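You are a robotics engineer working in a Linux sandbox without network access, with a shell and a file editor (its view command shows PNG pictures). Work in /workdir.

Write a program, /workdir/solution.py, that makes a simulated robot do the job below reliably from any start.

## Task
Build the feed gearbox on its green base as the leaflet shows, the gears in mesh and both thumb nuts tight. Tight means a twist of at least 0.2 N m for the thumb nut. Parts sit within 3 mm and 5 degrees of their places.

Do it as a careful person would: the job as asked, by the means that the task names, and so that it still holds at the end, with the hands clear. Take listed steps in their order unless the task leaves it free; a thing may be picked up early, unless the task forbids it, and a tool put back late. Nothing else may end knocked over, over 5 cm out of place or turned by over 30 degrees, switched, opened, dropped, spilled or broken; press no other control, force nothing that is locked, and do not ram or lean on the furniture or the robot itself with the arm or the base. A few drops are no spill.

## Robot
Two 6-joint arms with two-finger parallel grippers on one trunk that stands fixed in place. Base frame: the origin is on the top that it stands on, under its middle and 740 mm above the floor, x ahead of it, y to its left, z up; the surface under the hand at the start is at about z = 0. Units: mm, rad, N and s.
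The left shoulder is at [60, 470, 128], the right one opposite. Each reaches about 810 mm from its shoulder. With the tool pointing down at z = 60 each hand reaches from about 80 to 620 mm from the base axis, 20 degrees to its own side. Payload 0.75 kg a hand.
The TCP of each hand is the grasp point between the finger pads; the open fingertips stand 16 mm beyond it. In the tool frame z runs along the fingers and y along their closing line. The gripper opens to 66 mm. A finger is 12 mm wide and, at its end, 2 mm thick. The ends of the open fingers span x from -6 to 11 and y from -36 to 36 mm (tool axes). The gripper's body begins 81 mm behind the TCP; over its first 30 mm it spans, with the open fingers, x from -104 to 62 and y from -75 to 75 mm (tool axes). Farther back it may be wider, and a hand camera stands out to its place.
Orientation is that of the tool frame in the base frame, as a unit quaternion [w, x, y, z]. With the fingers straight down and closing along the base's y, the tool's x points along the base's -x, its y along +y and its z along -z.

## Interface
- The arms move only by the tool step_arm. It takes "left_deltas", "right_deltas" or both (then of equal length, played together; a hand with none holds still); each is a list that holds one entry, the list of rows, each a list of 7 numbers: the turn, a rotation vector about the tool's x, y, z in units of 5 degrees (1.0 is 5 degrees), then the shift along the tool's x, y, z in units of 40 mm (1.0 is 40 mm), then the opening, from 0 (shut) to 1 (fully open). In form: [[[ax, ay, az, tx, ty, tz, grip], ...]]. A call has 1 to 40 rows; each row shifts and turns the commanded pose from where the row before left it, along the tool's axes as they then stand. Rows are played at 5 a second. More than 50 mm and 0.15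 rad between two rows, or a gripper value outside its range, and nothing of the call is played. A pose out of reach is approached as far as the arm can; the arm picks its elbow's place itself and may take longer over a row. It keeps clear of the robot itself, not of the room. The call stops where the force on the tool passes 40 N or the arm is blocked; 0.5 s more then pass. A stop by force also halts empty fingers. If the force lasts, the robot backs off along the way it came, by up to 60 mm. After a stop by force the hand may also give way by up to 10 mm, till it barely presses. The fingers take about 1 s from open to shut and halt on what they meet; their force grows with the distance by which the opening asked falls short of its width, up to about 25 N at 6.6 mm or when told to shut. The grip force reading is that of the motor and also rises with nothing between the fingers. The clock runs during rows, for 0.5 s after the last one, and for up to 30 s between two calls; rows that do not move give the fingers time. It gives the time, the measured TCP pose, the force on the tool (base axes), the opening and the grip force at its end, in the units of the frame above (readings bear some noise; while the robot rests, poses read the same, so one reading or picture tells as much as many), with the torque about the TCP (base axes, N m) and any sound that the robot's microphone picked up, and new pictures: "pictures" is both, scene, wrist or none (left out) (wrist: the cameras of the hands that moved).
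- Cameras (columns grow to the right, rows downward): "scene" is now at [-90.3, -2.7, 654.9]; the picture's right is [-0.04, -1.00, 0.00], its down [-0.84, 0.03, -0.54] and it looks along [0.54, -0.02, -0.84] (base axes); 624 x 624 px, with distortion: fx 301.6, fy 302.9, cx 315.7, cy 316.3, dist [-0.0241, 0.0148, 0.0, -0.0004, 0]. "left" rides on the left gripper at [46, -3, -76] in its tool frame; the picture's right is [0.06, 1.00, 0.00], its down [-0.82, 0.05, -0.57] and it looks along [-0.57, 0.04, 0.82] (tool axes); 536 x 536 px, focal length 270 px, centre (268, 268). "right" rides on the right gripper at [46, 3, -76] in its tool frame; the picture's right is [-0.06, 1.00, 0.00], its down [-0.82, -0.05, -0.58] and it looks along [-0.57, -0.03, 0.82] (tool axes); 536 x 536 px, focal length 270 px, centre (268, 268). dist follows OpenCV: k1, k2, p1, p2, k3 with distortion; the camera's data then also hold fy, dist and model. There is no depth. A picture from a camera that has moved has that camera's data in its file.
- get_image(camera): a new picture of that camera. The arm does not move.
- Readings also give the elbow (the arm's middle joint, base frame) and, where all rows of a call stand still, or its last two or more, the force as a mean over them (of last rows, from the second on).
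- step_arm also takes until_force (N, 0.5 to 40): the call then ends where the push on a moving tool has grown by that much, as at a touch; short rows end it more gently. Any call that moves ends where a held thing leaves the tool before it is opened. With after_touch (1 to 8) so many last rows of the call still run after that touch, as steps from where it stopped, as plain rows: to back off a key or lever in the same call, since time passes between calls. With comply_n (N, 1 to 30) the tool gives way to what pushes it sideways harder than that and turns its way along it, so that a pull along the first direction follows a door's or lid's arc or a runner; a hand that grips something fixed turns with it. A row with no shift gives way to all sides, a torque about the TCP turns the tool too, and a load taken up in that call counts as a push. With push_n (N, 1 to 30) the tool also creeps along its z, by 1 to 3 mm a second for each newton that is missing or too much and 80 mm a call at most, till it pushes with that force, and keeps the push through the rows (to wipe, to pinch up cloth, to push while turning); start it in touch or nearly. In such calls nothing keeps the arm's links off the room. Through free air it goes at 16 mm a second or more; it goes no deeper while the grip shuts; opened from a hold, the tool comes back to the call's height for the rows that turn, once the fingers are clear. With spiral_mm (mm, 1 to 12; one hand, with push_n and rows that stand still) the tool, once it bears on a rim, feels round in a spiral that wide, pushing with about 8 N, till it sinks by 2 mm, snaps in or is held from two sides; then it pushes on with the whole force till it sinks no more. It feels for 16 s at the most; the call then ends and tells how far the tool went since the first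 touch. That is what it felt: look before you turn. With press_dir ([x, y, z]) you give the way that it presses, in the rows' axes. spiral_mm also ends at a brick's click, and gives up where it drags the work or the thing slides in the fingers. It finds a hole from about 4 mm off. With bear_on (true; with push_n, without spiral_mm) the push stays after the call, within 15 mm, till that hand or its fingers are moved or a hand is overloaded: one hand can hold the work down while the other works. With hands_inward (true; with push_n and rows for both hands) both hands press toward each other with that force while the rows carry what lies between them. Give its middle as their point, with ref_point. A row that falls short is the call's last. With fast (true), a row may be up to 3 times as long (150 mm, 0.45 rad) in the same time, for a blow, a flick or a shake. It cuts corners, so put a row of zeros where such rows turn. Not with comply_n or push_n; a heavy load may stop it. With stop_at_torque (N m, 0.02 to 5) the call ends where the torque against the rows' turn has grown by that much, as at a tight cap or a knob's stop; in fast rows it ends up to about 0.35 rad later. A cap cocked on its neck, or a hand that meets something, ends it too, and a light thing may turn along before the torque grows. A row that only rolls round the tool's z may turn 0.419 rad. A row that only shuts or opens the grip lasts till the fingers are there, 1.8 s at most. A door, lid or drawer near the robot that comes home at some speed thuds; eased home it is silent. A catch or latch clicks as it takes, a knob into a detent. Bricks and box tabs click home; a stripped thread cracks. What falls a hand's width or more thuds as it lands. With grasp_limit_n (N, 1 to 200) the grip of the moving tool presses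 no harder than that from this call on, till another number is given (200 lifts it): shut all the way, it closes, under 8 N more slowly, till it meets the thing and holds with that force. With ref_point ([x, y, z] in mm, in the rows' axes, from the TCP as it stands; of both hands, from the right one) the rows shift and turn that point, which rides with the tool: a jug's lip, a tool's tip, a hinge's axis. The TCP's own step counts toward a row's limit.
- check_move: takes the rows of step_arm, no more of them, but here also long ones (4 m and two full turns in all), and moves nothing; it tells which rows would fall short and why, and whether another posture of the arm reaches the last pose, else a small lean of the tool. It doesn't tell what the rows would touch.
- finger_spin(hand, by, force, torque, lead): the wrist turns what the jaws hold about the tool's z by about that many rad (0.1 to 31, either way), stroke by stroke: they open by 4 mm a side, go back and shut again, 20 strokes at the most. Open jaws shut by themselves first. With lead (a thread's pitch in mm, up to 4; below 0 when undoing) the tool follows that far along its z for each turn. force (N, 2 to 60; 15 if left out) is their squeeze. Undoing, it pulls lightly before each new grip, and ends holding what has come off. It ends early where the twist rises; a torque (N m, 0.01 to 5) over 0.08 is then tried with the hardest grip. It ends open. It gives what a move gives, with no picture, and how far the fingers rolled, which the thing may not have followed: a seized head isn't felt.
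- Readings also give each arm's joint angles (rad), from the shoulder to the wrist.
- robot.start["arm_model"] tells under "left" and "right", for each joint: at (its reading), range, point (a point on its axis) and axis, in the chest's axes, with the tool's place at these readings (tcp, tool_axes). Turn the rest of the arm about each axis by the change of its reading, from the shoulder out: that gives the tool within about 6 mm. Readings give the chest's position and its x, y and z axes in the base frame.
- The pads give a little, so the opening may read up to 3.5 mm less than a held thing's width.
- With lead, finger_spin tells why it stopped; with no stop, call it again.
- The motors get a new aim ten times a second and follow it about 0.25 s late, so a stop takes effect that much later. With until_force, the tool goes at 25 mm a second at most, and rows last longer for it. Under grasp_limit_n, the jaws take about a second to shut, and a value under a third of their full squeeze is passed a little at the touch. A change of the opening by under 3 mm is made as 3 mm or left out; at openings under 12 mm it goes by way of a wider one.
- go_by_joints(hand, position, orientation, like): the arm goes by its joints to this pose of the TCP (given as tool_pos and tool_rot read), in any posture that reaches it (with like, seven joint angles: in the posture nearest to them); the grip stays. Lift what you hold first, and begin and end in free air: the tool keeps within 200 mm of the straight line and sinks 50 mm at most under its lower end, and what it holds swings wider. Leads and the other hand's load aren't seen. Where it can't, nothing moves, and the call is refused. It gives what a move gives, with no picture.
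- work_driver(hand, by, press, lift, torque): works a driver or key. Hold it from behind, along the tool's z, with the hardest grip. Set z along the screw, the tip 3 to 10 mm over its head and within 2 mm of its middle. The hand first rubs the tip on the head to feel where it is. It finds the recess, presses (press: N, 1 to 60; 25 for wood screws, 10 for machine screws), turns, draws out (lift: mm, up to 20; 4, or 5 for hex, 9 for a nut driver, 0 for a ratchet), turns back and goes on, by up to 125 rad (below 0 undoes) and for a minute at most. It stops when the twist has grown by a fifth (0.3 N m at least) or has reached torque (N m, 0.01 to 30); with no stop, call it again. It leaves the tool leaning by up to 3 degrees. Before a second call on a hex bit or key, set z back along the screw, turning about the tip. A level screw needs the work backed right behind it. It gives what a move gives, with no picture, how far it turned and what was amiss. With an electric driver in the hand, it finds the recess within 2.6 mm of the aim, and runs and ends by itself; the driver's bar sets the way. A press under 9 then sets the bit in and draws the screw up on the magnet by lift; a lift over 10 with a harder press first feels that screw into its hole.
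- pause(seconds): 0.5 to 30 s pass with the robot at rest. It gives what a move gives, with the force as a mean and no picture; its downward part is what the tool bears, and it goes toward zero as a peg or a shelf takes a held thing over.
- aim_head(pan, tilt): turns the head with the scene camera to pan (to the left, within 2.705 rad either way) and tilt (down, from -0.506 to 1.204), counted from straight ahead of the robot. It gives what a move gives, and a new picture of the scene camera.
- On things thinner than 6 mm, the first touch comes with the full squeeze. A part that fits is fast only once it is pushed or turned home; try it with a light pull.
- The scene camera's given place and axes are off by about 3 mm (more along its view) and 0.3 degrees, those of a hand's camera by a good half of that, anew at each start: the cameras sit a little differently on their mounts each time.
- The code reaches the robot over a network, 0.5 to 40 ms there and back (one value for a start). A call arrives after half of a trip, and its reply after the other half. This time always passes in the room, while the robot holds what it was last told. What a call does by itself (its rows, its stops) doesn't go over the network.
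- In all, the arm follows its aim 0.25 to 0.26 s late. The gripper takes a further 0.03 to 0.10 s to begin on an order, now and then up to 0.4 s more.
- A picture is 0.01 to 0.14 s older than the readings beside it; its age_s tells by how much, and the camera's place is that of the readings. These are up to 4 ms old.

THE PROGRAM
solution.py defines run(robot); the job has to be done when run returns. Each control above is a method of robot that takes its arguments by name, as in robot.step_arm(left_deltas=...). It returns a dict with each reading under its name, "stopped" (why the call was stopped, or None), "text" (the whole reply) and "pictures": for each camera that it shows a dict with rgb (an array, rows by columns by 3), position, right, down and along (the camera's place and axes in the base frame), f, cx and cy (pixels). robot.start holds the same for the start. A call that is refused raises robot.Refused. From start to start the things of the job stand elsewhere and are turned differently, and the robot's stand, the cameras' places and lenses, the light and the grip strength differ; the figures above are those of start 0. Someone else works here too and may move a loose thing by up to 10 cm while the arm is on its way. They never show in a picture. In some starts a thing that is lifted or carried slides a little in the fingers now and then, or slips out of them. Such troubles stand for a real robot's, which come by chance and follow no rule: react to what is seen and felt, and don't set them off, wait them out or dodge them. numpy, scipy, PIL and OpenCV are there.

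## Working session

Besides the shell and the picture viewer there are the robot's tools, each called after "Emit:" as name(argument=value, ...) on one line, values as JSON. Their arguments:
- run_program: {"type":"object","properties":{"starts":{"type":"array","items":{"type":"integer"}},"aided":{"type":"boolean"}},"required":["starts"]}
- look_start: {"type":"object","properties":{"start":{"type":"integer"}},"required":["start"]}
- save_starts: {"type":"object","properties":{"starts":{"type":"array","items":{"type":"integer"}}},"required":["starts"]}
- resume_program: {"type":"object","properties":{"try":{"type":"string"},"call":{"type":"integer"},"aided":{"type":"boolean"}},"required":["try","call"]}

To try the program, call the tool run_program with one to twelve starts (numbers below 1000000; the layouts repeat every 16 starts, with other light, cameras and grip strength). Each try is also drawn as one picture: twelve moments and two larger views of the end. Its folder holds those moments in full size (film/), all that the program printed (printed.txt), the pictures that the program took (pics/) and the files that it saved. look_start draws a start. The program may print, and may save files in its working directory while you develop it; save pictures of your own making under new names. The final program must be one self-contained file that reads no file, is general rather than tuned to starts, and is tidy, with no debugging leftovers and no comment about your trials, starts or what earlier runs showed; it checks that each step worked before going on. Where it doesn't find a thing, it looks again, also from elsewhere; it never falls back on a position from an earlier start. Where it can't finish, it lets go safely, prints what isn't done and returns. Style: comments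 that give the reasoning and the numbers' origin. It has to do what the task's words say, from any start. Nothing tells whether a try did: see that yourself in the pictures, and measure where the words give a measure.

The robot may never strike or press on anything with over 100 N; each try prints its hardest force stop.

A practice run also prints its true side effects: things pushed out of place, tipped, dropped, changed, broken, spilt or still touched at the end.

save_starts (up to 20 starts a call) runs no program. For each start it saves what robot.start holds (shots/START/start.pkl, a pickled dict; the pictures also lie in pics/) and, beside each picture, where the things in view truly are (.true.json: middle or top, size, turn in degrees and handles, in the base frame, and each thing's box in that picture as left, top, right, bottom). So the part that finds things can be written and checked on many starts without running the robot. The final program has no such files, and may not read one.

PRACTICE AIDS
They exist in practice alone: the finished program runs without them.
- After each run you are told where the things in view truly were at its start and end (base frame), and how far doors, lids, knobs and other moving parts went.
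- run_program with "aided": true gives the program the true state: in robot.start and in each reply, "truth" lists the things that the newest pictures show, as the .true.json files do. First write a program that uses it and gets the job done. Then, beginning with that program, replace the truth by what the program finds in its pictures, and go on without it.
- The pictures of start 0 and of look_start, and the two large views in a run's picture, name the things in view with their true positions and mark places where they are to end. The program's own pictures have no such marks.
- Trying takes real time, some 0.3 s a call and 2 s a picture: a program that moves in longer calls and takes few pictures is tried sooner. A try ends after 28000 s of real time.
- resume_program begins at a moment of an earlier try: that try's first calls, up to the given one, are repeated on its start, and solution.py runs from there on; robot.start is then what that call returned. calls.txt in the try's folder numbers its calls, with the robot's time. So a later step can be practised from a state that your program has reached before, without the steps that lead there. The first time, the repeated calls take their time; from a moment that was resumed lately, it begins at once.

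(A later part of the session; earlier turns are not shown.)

View /tmp/m0.png

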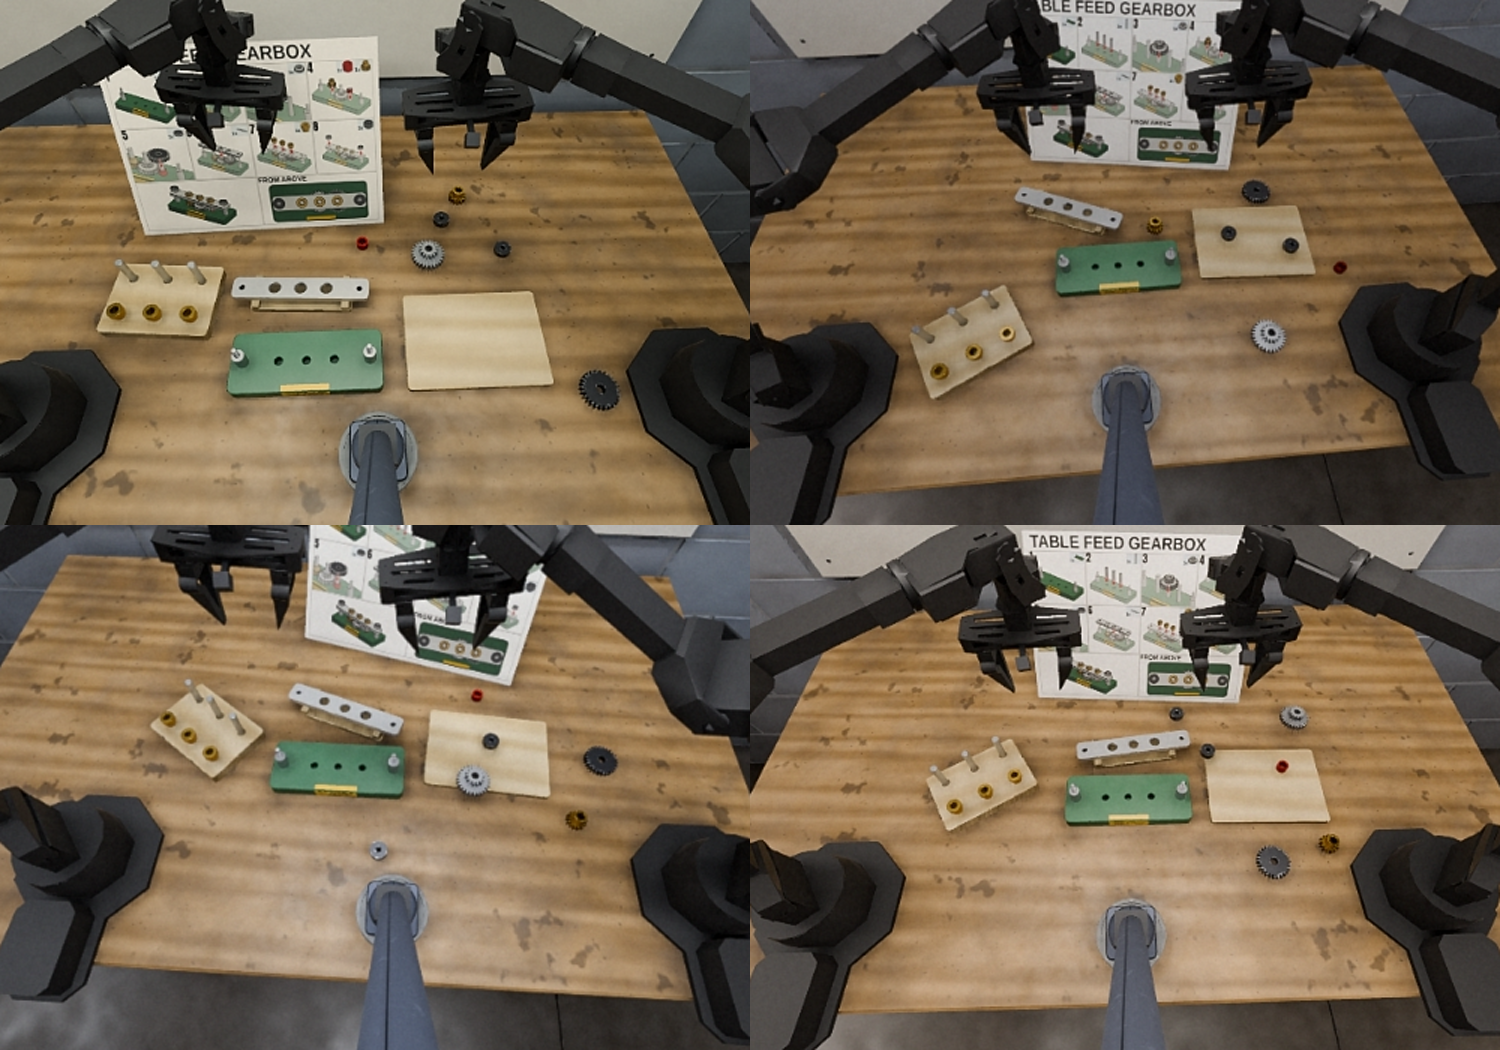

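View /tmp/m1.png

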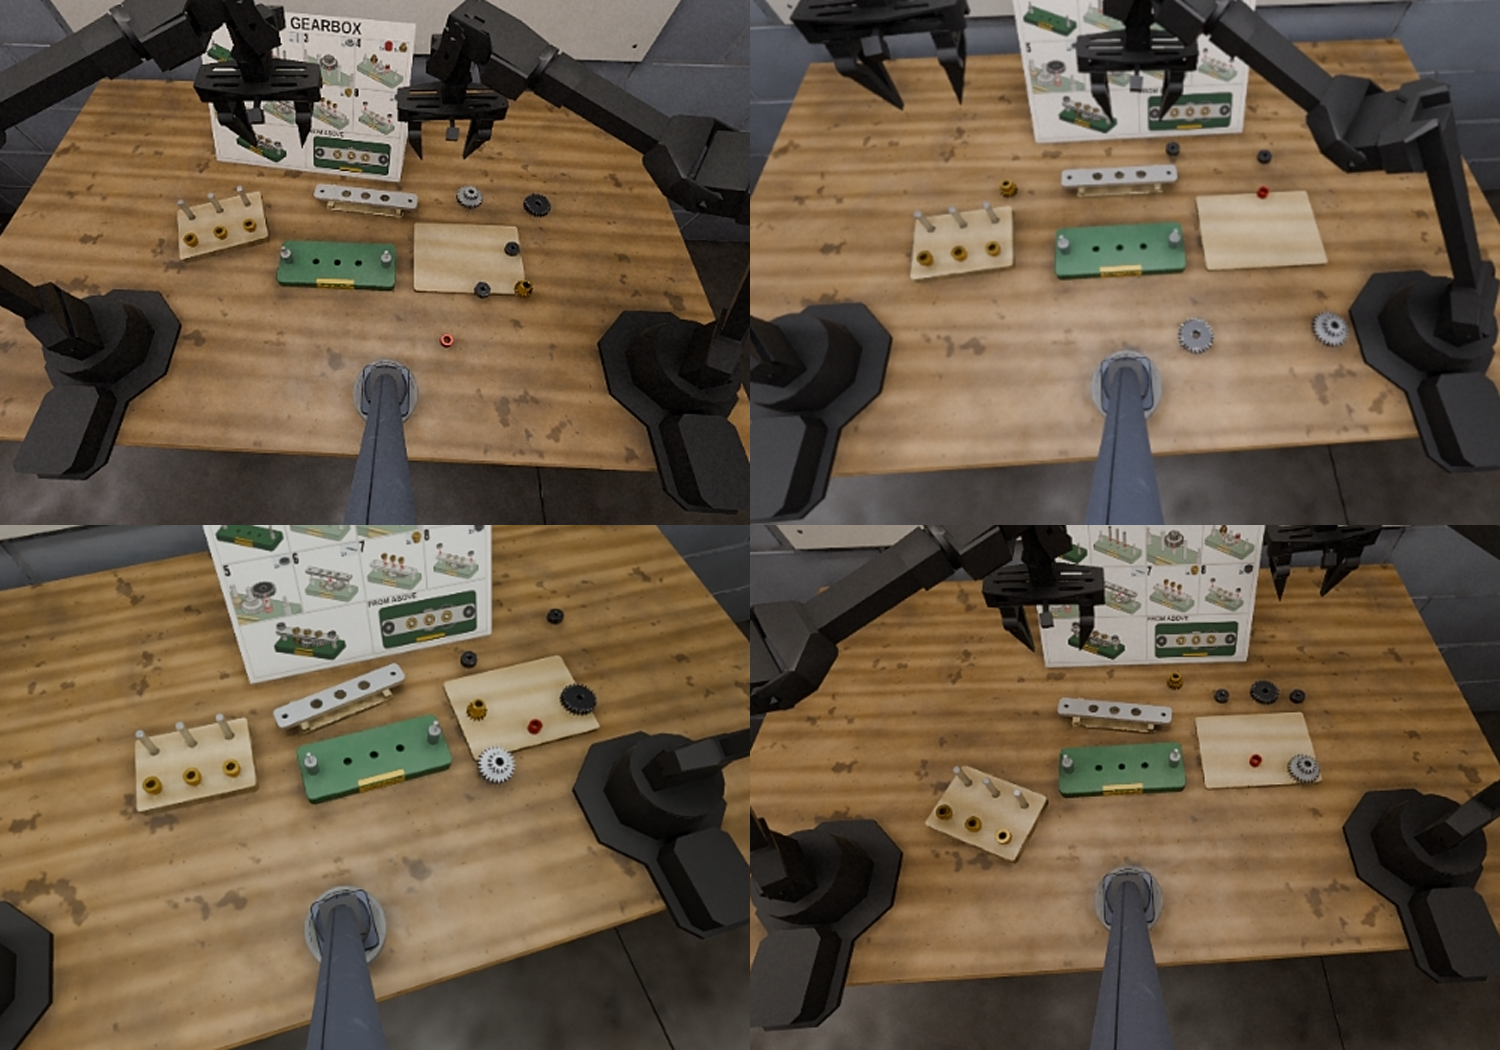

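View /tmp/m2.png

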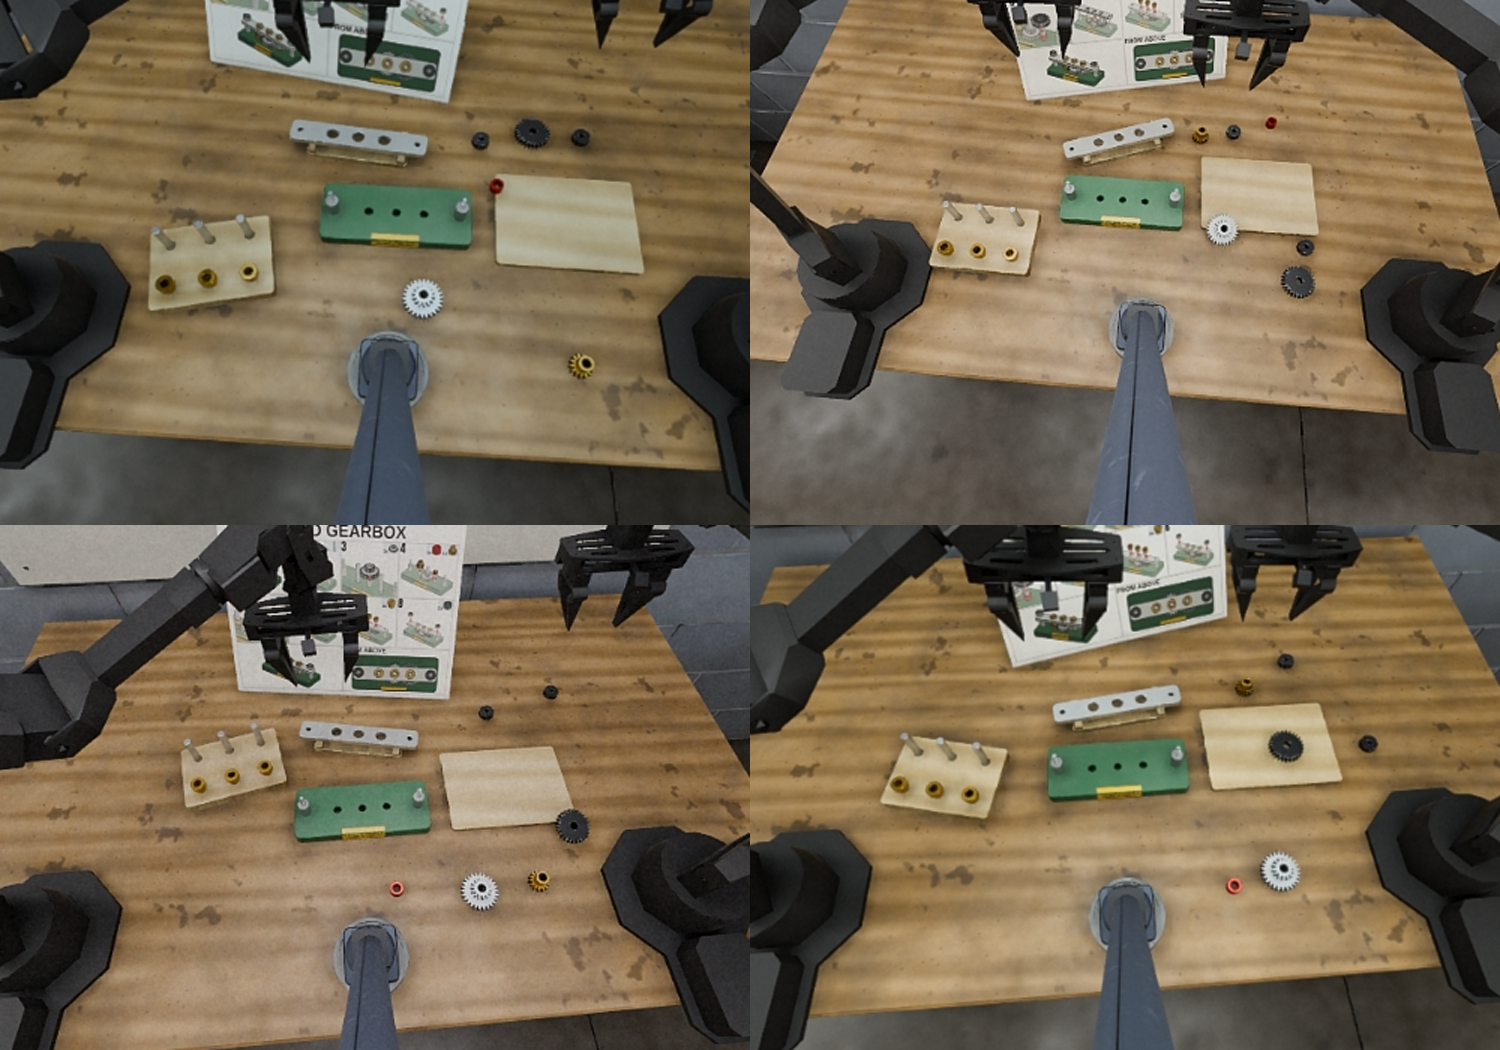

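View /tmp/m3.png

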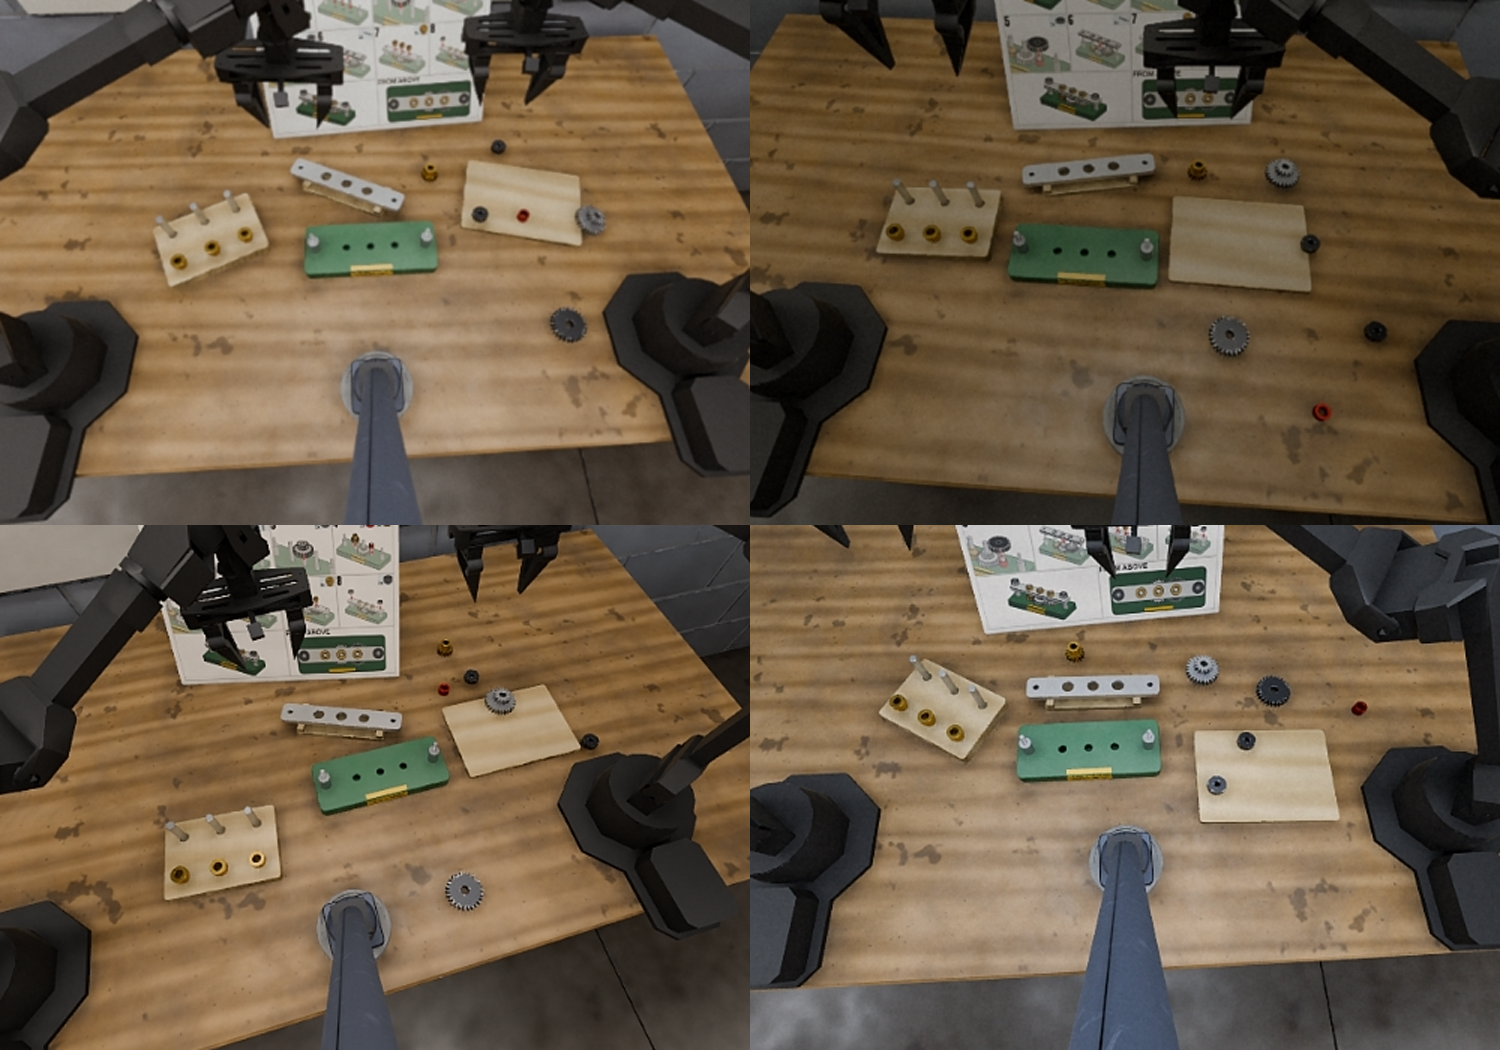

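```bash
mkdir -p /workdir/dev; cd /workdir; cat > solution.py <<'E'
import numpy as np, os, sys, pickle
from scipy.spatial.transform import Rotation as Rot
def q2R(q): return Rot.from_quat([q[1],q[2],q[3],q[0]]).as_matrix()
def R2q(R):
    q=Rot.from_matrix(R).as_quat(); return [float(q[3]),float(q[0]),float(q[1]),float(q[2])]
DOWN=np.diag([-1.,1,-1])
def rows_to(p0,R0,p1,R1,g,step=40,astep=0.13):
    rv=Rot.from_matrix(R0.T@R1).as_rotvec()
    n=int(max(1,np.ceil(np.linalg.norm(p1-p0)/step),np.ceil(np.linalg.norm(rv)/astep)))
    rows=[];R=R0
    for i in range(n):
        d=R.T@(p1-p0)/n
        rows.append([*(rv/n/np.radians(5)),*(d/40),g]); R=R@Rot.from_rotvec(rv/n).as_matrix()
    return [[float(x) for x in r] for r in rows]
def run(robot):
    print(os.getcwd(), sys.version, os.path.exists('/workdir/dev'), [m for m in dir(robot) if m[0]!='_'])
    r=robot.start
    def go(h,p,R,pics=None):
        nonlocal r
        p0=np.array(r[h+'_tool_pos']);R0=q2R(r[h+'_tool_rot'])
        kw={h+'_deltas':[rows_to(p0,R0,np.array(p,float),R,1.0)]}
        if pics: kw['pictures']=pics
        r=robot.step_arm(**kw)
        print(h,p,'->',r[h+'_tool_pos'],np.round(np.degrees(Rot.from_matrix(R.T@q2R(r[h+'_tool_rot'])).as_rotvec()),2),r['stopped'],r['clock'])
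        return r
    Ry=lambda a:Rot.from_euler('y',a,degrees=True).as_matrix()
    go('left',[250,200,260],Ry(-25)@DOWN,'both')
    print(r['text']); print(r.keys())
    for (x,y,z) in [(370,310,230),(370,190,230),(370,80,230),(340,310,170),(340,190,170),(340,80,170),(310,290,110),(310,100,110)]:
        go('left',[x,y,z+40],Ry(-15)@DOWN,'wrist')
    go('left',[250,200,260],DOWN,'both')
E
```

```text
(no output)
```

Emit:
run_program(starts=[0], aided=true)

```text
start 0: the program ran to its end; ended at 14 s after 10 calls; force stops 0; side effects: none; picture: runs/002_start0/film.png
truly, at the start (base frame, mm): gear shaft middle [275.0, 387.0, 38.0], turned -94.0 degrees; flanged bush middle [212.0, 391.0, 30.0], turned -94.0 degrees; gear shaft middle [271.0, 331.0, 38.0], turned -94.0 degrees; flanged bush middle [207.0, 336.0, 30.0], turned -94.0 degrees; gear shaft middle [267.0, 275.0, 38.0], turned -94.0 degrees; flanged bush middle [203.0, 280.0, 30.0], turned -94.0 degrees; small pinion middle [436.0, -158.0, 13.0], turned 101.0 degrees; double gear middle [312.0, -93.0, 13.0], turned 164.0 degrees; spacer collar middle [338.0, 18.0, 7.0], turned -95.0 degrees; output gear middle [76.0, -319.0, 6.0], turned 130.0 degrees; bearing plate middle [244.0, 114.0, 25.0], turned -93.0 degrees; thumb nut middle [381.0, -123.0, 9.0], turned 14.0 degrees; thumb nut middle [315.0, -220.0, 9.0], turned 147.0 degrees; leaflet middle [473.0, 192.0, 133.0], turned -89.0 degrees; plate rest middle [244.0, 114.0, 10.0], turned -93.0 degrees; gear board middle [160.0, -150.0, 5.0], turned -90.0 degrees
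truly, at the end (base frame, mm): gear shaft middle [275.0, 387.0, 38.0], turned -94.0 degrees; flanged bush middle [212.0, 391.0, 30.0], turned -94.0 degrees; gear shaft middle [271.0, 331.0, 38.0], turned -94.0 degrees; flanged bush middle [207.0, 336.0, 30.0], turned -94.0 degrees; gear shaft middle [267.0, 275.0, 38.0], turned -94.0 degrees; flanged bush middle [203.0, 280.0, 30.0], turned -94.0 degrees; small pinion middle [436.0, -158.0, 13.0], turned 101.0 degrees; double gear middle [312.0, -93.0, 13.0], turned 164.0 degrees; spacer collar middle [338.0, 18.0, 7.0], turned -95.0 degrees; output gear middle [76.0, -319.0, 6.0], turned 130.0 degrees; bearing plate middle [244.0, 114.0, 25.0], turned -93.0 degrees; thumb nut middle [381.0, -123.0, 9.0], turned 14.0 degrees; thumb nut middle [315.0, -220.0, 9.0], turned 147.0 degrees; plate rest middle [244.0, 114.0, 10.0], turned -93.0 degrees; gear board middle [160.0, -150.0, 5.0], turned -90.0 degrees; leaflet middle [473.0, 192.0, 133.0], turned -89.0 degrees
/workdir/runs/002_start0 3.13.15 (main, Aug  5 2026, 12:25:43) [GCC 15.3.0] True ['Refused', 'start']
left [250, 200, 260] -> [250.3, 198.4, 260.5] [-0.06 -0.07  0.25] None 1.4
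clock: 1.4
left_tool_pos: [250.3, 198.4, 260.5]
left_tool_rot: [0.217, 0.002, 0.976, 0.001]
left_wrist_force: [1.6, -3.9, 2.4]
left_wrist_torque: [-0.05, 0.02, -0.09]
left_finger_gap: 66.0
left_grip_force: 0.2
left_joint angles: [1.201, -0.223, 0.0, 1.768, -0.41, 1.44, 1.216]
left_elbow: [57.1, 478.0, 433.8]
right_tool_pos: [330.9, -120.5, 213.5]
right_tool_rot: [-0.007, -0.004, 1.0, -0.01]
right_wrist_force: [0.3, 0.1, 0.0]
right_wrist_torque: [0.02, 0.04, 0.08]
right_finger_gap: 66.0
right_grip_force: 0.0
right_joint angles: [0.911, 0.305, 0.0, 1.208, 0.0, 1.651, 0.904]
right_elbow: [150.0, -353.9, 395.9]
left joints allow a turn about the tool's z of: [4.189, -1.745]
chest position: [0.0, -0.0, 128.0]
chest axes: [[1.0, 0.0, 0.0], [0.0, 1.0, 0.0], [0.0, 0.0, 1.0]]
head pan, tilt: [-0.038, 0.998]
dict_keys(['stopped', 'text', 'clock', 'left_tool_pos', 'left_tool_rot', 'left_wrist_force', 'left_wrist_torque', 'left_finger_gap', 'left_grip_force', 'left_joint angles', 'left_elbow', 'right_tool_pos', 'right_tool_rot', 'right_wrist_force', 'right_wrist_torque', 'right_finger_gap', 'right_grip_force', 'right_joint angles', 'right_elbow', "left joints allow a turn about the tool's z of", 'chest position', 'chest axes', 'head pan, tilt', 'truth', 'pictures'])
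left [370, 310, 270] -> [365.0, 313.4, 267.8] [ 0.27 -0.06 -0.61] None 2.9
left [370, 190, 270] -> [371.4, 191.6, 270.8] [-0.17  0.41  0.48] None 4.2
left [370, 80, 270] -> [370.6, 78.6, 269.6] [-0.28 -0.06  0.5 ] None 5.4
left [340, 310, 210] -> [340.0, 305.2, 208.9] [ 0.25 -0.17 -0.73] None 7.3
left [340, 190, 210] -> [337.3, 195.9, 209.4] [ 0.24 -0.06  0.08] None 8.5
left [340, 80, 210] -> [341.4, 79.3, 209.1] [-0.42 -0.17  0.29] None 9.6
left [310, 290, 150] -> [310.8, 284.5, 150.2] [ 0.07  0.07 -0.36] None 11.5
left [310, 100, 150] -> [308.0, 106.1, 149.6] [0.   0.07 0.  ] None 13.0
left [250, 200, 260] -> [250.1, 195.7, 254.8] [-0.57 -0.11 -0.23] None 14.3
```

```bash
cd /workdir; ls runs/002_start0 runs/002_start0/pics runs/002_start0/film; cat runs/002_start0/calls.txt | head -5| cut -c1-300; cat > dev/mont.py <<'E'
import sys,cv2,numpy as np
# usage: mont.py out cols scale rot files...
out,cols,sc,rot=sys.argv[1],int(sys.argv[2]),float(sys.argv[3]),int(sys.argv[4])
ims=[]
for f in sys.argv[5:]:
    im=cv2.imread(f)
    if rot: im=im[::-1,::-1].copy()
    im=cv2.resize(im,None,fx=sc,fy=sc,interpolation=cv2.INTER_CUBIC if sc>1 else cv2.INTER_AREA)
    cv2.putText(im,f.split('/')[-1][:-4],(3,14),0,0.5,(0,255,255),1)
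    ims.append(im)
H=max(i.shape[0] for i in ims);W=max(i.shape[1] for i in ims)
ims=[cv2.copyMakeBorder(i,0,H-i.shape[0],0,W-i.shape[1],0) for i in ims]
while len(ims)%cols: ims.append(np.zeros_like(ims[0]))
cv2.imwrite(out,np.vstack([np.hstack(ims[i:i+cols]) for i in range(0,len(ims),cols)]))
E
python3 dev/mont.py /tmp/m.png 3 1 1 $(ls runs/002_start0/pics/*left.png | sed -n 2,10p)
```

```text
runs/002_start0:
calls.txt
film
film.png
pics
printed.txt
solution.py

runs/002_start0/film:
00_0s.png
01_0s.png
02_1s.png
03_1s.png
04_7s.png
05_7s.png
06_13s.png
07_13s.png
08_14s.png
09_14s.png
10_14s.png
11_14s.png

runs/002_start0/pics:
000_left.json
000_left.png
000_right.json
000_right.png
000_scene.json
000_scene.png
001_left.json
001_left.png
001_scene.json
001_scene.png
002_left.json
002_left.png
003_left.json
003_left.png
004_left.json
004_left.png
005_left.json
005_left.png
007_left.json
007_left.png
008_left.json
008_left.png
009_left.json
009_left.png
010_left.json
010_left.png
012_left.json
012_left.png
012_scene.json
012_scene.png
1 1.4 s step_arm
2 2.9 s step_arm
3 4.2 s step_arm
4 5.4 s step_arm
5 7.3 s step_arm
```

View /tmp/m.png

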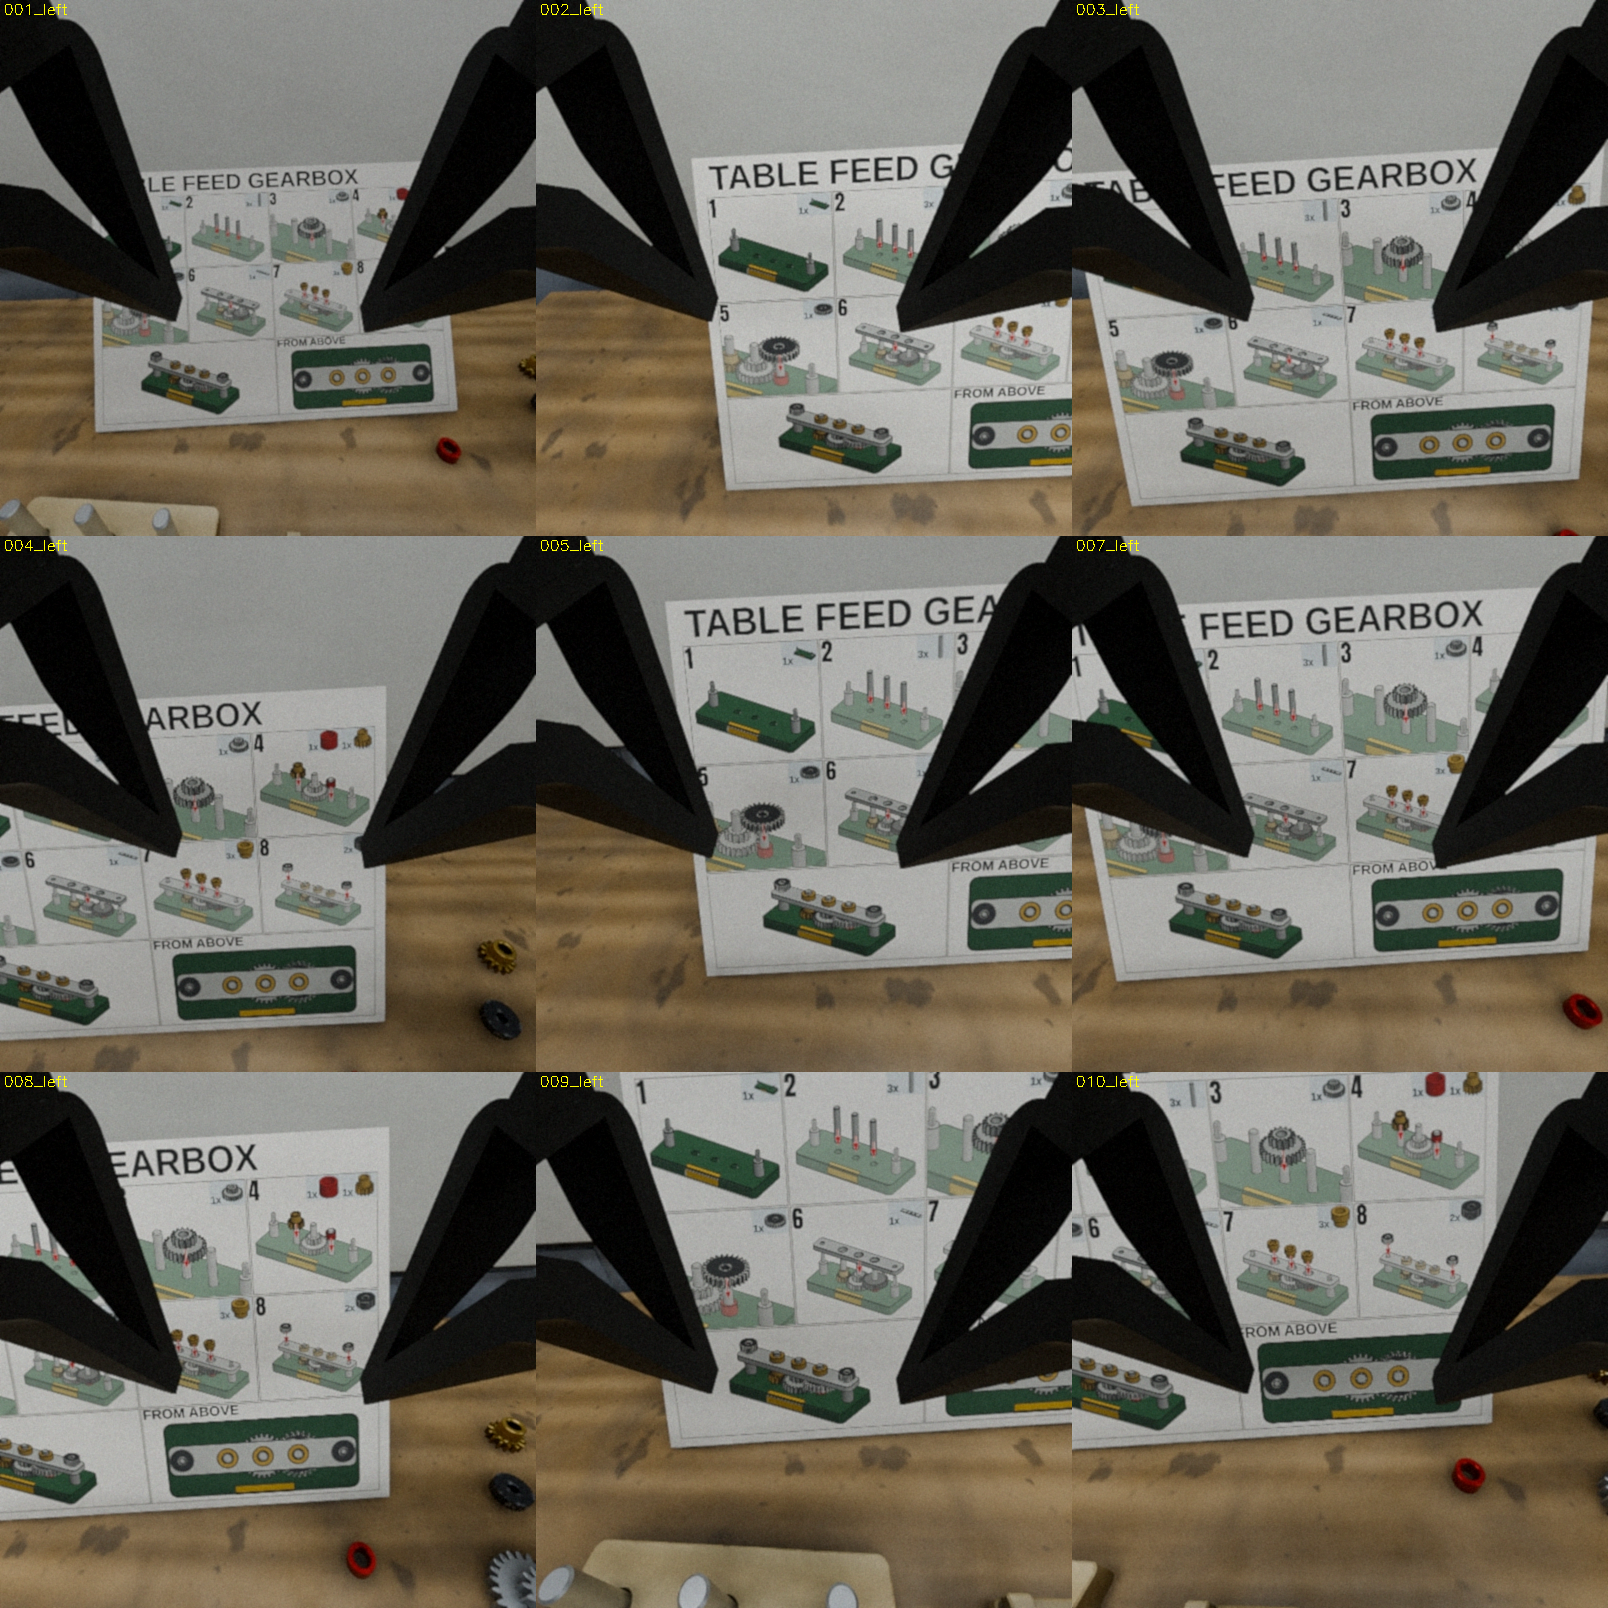

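```bash
cd /workdir; python3 -c "
import cv2,numpy as np
a=cv2.imread('runs/002_start0/pics/010_left.png')[::-1,::-1][0:360,120:440]
b=cv2.imread('runs/002_start0/pics/009_left.png')[::-1,::-1][0:360,90:410]
cv2.imwrite('/tmp/m.png',cv2.resize(np.hstack([b,a]),None,fx=2.6,fy=2.6,interpolation=cv2.INTER_CUBIC))
print(cv2.imread('runs/002_start0/film.png').shape, cv2.imread('runs/002_start0/film/11_14s.png').shape)"
```

```text
(1000, 1280, 3) (400, 640, 3)
```

View /tmp/m.png

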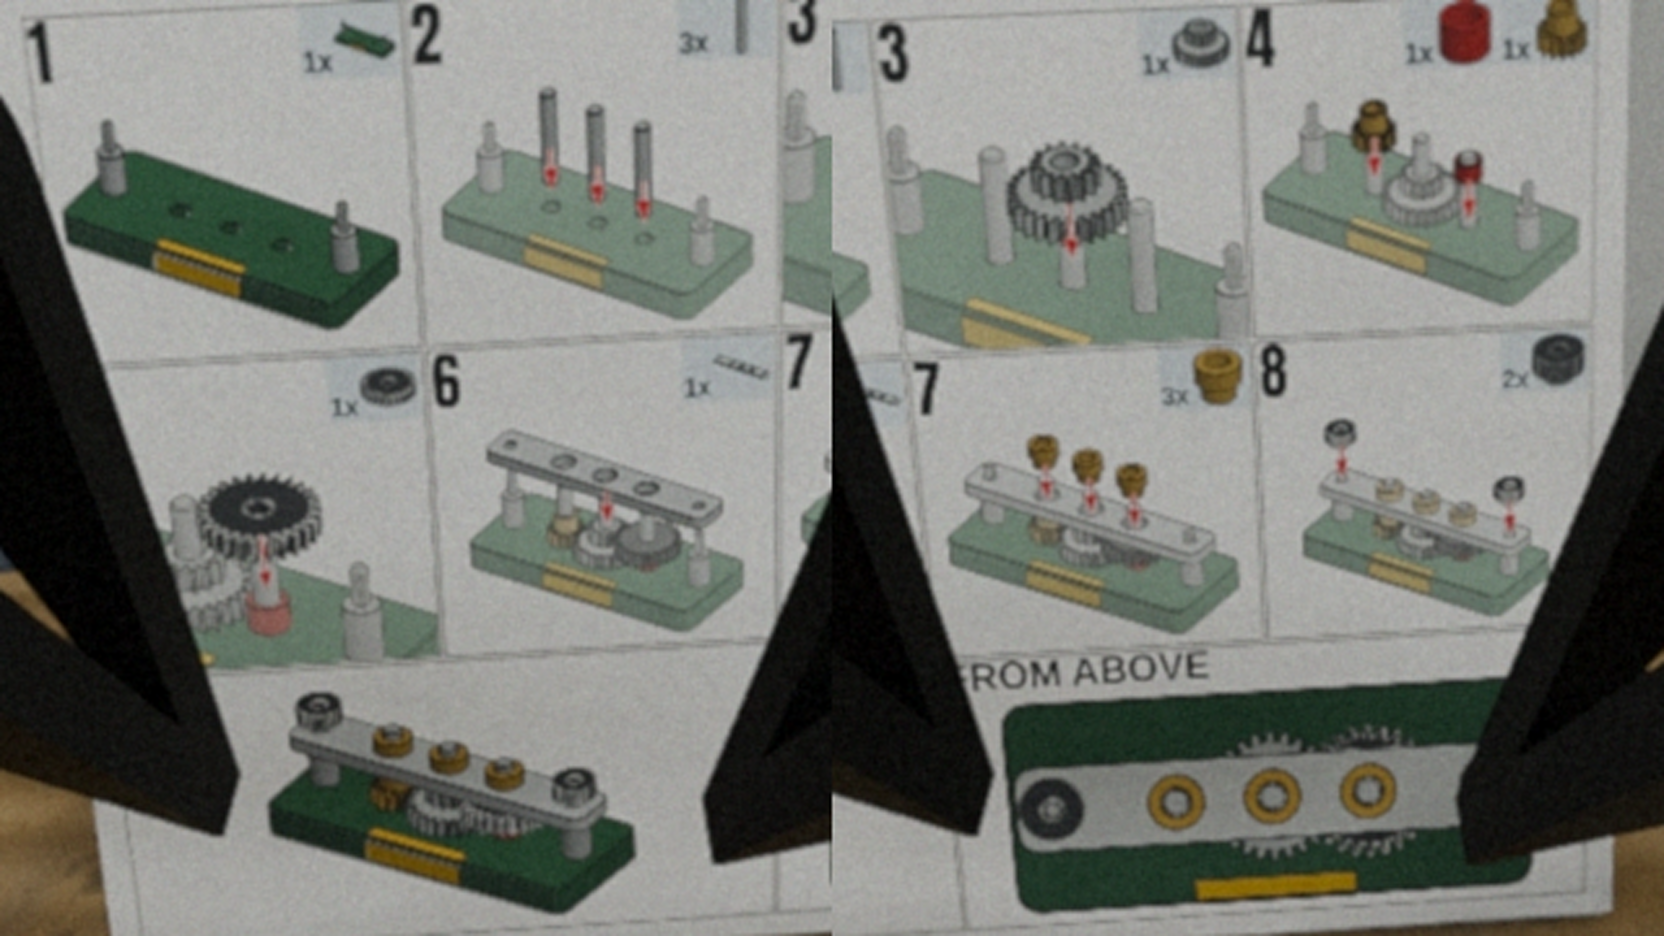

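View /workdir/runs/002_start0/film.png

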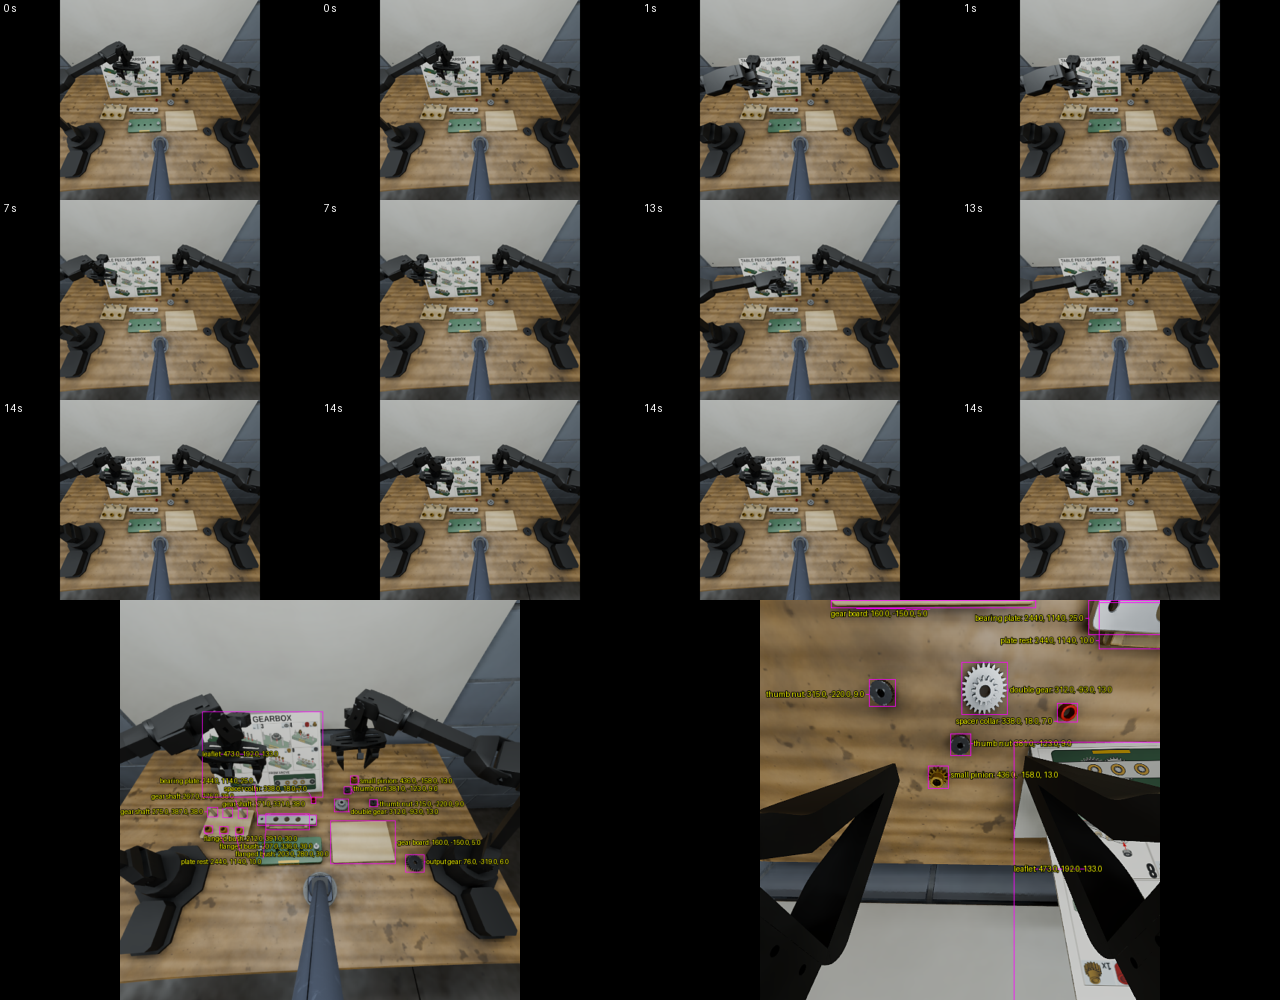

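```bash
cd /workdir; cat > dev/xl.py <<'E'
"""experiment helpers"""
import numpy as np, pickle, time
from scipy.spatial.transform import Rotation as Rot
np.set_printoptions(precision=2,suppress=True,linewidth=170)
def q2R(q): return Rot.from_quat([q[1],q[2],q[3],q[0]]).as_matrix()
def rv(v): return Rot.from_rotvec(v).as_matrix()
def lg(R): return Rot.from_matrix(R).as_rotvec()
DOWN=np.diag([-1.,1,-1])
def Rz(a): return rv([0,0,np.radians(a)])
def ori(yaw,tilt=0): return Rz(yaw)@rv([0,-np.radians(tilt),0])@DOWN
J=[0,1,3,4,5,6]
class Kin:
    def __init__(s,m,chest):
        s.at=np.array(m['at'])[J]; s.pt=np.array(m['point'])[J]+chest; s.ax=np.array(m['axis'])[J]
        s.ax/=np.linalg.norm(s.ax,axis=1)[:,None]
        s.p=np.array(m['tcp'])+chest; U,_,V=np.linalg.svd(np.array(m['tool_axes']).T); s.R=U@V
    def fk(s,q,full=False):
        R=np.eye(3);t=np.zeros(3);P=[];A=[]
        for i in range(6):
            P.append(R@s.pt[i]+t);A.append(R@s.ax[i])
            Ri=rv(s.ax[i]*(q[i]-s.at[i])); t=t+R@(s.pt[i]-Ri@s.pt[i]); R=R@Ri
        if full: return R@s.p+t,R@s.R,np.array(P),np.array(A)
        return R@s.p+t,R@s.R
    def jac(s,q):
        p,R,P,A=s.fk(q,True); return p,R,np.vstack([np.cross(A,p-P).T,A.T])
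    def ik(s,p,R,q):
        q=np.array(q,float)
        for _ in range(40):
            p0,R0,Jm=s.jac(q); e=np.r_[p-p0,200*lg(R@R0.T)]; Jm[3:]*=200
            d=np.linalg.solve(Jm.T@Jm+1e-0*np.eye(6),Jm.T@e); d*=min(1,0.3/(np.abs(d).max()+1e-12)); q+=d
            if np.abs(d).max()<1e-7: break
        return q
def rows_to(p0,R0,p1,R1,g,step=40,astep=0.13,n=1):
    r=lg(R0.T@R1)
    n=int(max(n,np.ceil(np.linalg.norm(p1-p0)/step),np.ceil(np.linalg.norm(r)/astep)))
    rows=[];R=R0
    for i in range(n):
        d=R.T@(p1-p0)/n
        rows.append([*(r/n/np.radians(5)),*(d/40),g]); R=R@rv(r/n)
    return [[float(x) for x in r] for r in rows]
class X:
    def __init__(s,robot):
        s.rb=robot;s.r=robot.start;s.log=[];s.t0=time.time()
        s.kin={h:Kin(s.r['arm_model'][h],np.array([0,0,128.])) for h in('left','right')}
        s.cmd={h:s.pose(h) for h in s.kin}; s.g={h:1. for h in s.kin}
        s.rec('start',None)
    def pose(s,h): return np.array(s.r[h+'_tool_pos']),q2R(s.r[h+'_tool_rot'])
    def q(s,h): return np.array(s.r[h+'_joint angles'])[J]
    def rec(s,tag,h): s.log.append(dict(tag=tag,h=h,r=s.r,cmd=dict(s.cmd),t=time.time()-s.t0))
    def path(s,h,poses,tag='',still=0,step=40,n=1,**kw):
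        rows=[];p0,R0=s.cmd[h]
        for p,R in poses:
            p=np.array(p,float);rows+=rows_to(p0,R0,p,R,s.g[h],step=step,n=n);p0,R0=p,R
        rows+=[[0,0,0,0,0,0,s.g[h]]]*still
        while len(rows)>40:
            s.r=s.rb.step_arm(**{h+'_deltas':[rows[:40]]});rows=rows[40:]
        s.r=s.rb.step_arm(**{h+'_deltas':[rows]},**kw); s.cmd[h]=(p0,R0); s.rec(tag,h)
        if s.r['stopped']: print('STOP',s.r['stopped'])
        return s.r
    def go(s,h,p,R,tag='',**kw): return s.path(h,[(p,R)],tag,**kw)
    def save(s): pickle.dump(s.log,open('log.pkl','wb')); print('real',time.time()-s.t0)
E
cat > solution.py <<'E'
import sys; sys.path.insert(0,'/workdir/dev')
from xl import *
def run(robot):
    x=X(robot)
    x.go('right',[250,-330,220],ori(30))
    h='left';K=x.kin[h]
    print('fk check',K.fk(x.q(h))[0],x.pose(h)[0],K.fk(x.q(h))[1],x.pose(h)[1])
    x.go(h,[230,60,150],ori(-70),still=3)
    q0=K.ik(*x.cmd[h],x.q(h))
    print(x.r['text'])
    def qm(): return K.ik(*x.pose(h),x.q(h))
    # all joints together: a triangle wave
    for a in [0,4,8,12,16,20,24,28,32,28,24,20,16,12,8,4,0,-4,-8,-12,-16,-12,-8,-4,0,4,8,12,12,12]:
        qc=q0+a*1e-3*np.array([1,1,1,2,2,2])
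        x.go(h,*K.fk(qc),tag='tri')
        print(a,(qm()-q0)*1e3,(x.q(h)-q0)*1e3,x.r[h+'_wrist_force'],x.r['clock'])
    for k in range(3):
        x.r=robot.pause(seconds=3); print('p',(qm()-q0)*1e3,x.r[h+'_wrist_force'])
    for yaw,tilt,p in [(-70,0,[230,60,150]),(-70,0,[230,40,100]),(0,0,[240,0,120]),(0,0,[240,60,90]),(0,-25,[230,0,140]),(-90,20,[230,0,100]),(-140,0,[230,0,120]),(-40,-15,[230,30,120]),
                       (0,0,[380,88,120]),(0,0,[150,240,130])]:
        x.go(h,p,ori(yaw,tilt),tag='view',still=2,pictures='wrist')
    x.go(h,[250,330,220],ori(-30))
    h='right'
    for yaw,tilt,p in [(70,0,[230,-60,150]),(70,0,[230,-20,100]),(0,0,[240,0,120]),(0,0,[240,-60,90]),(0,-25,[230,0,140]),(90,20,[230,0,100]),(140,0,[230,0,120]),(40,-15,[230,-30,120]),
                       (40,0,[315,-76,90]),(40,0,[280,-209,90]),(40,0,[384,-289,80]),(60,0,[87,-241,80])]:
        x.go(h,p,ori(yaw,tilt),tag='view',still=2,pictures='wrist')
    x.save()
E
```

```text
(no output)
```

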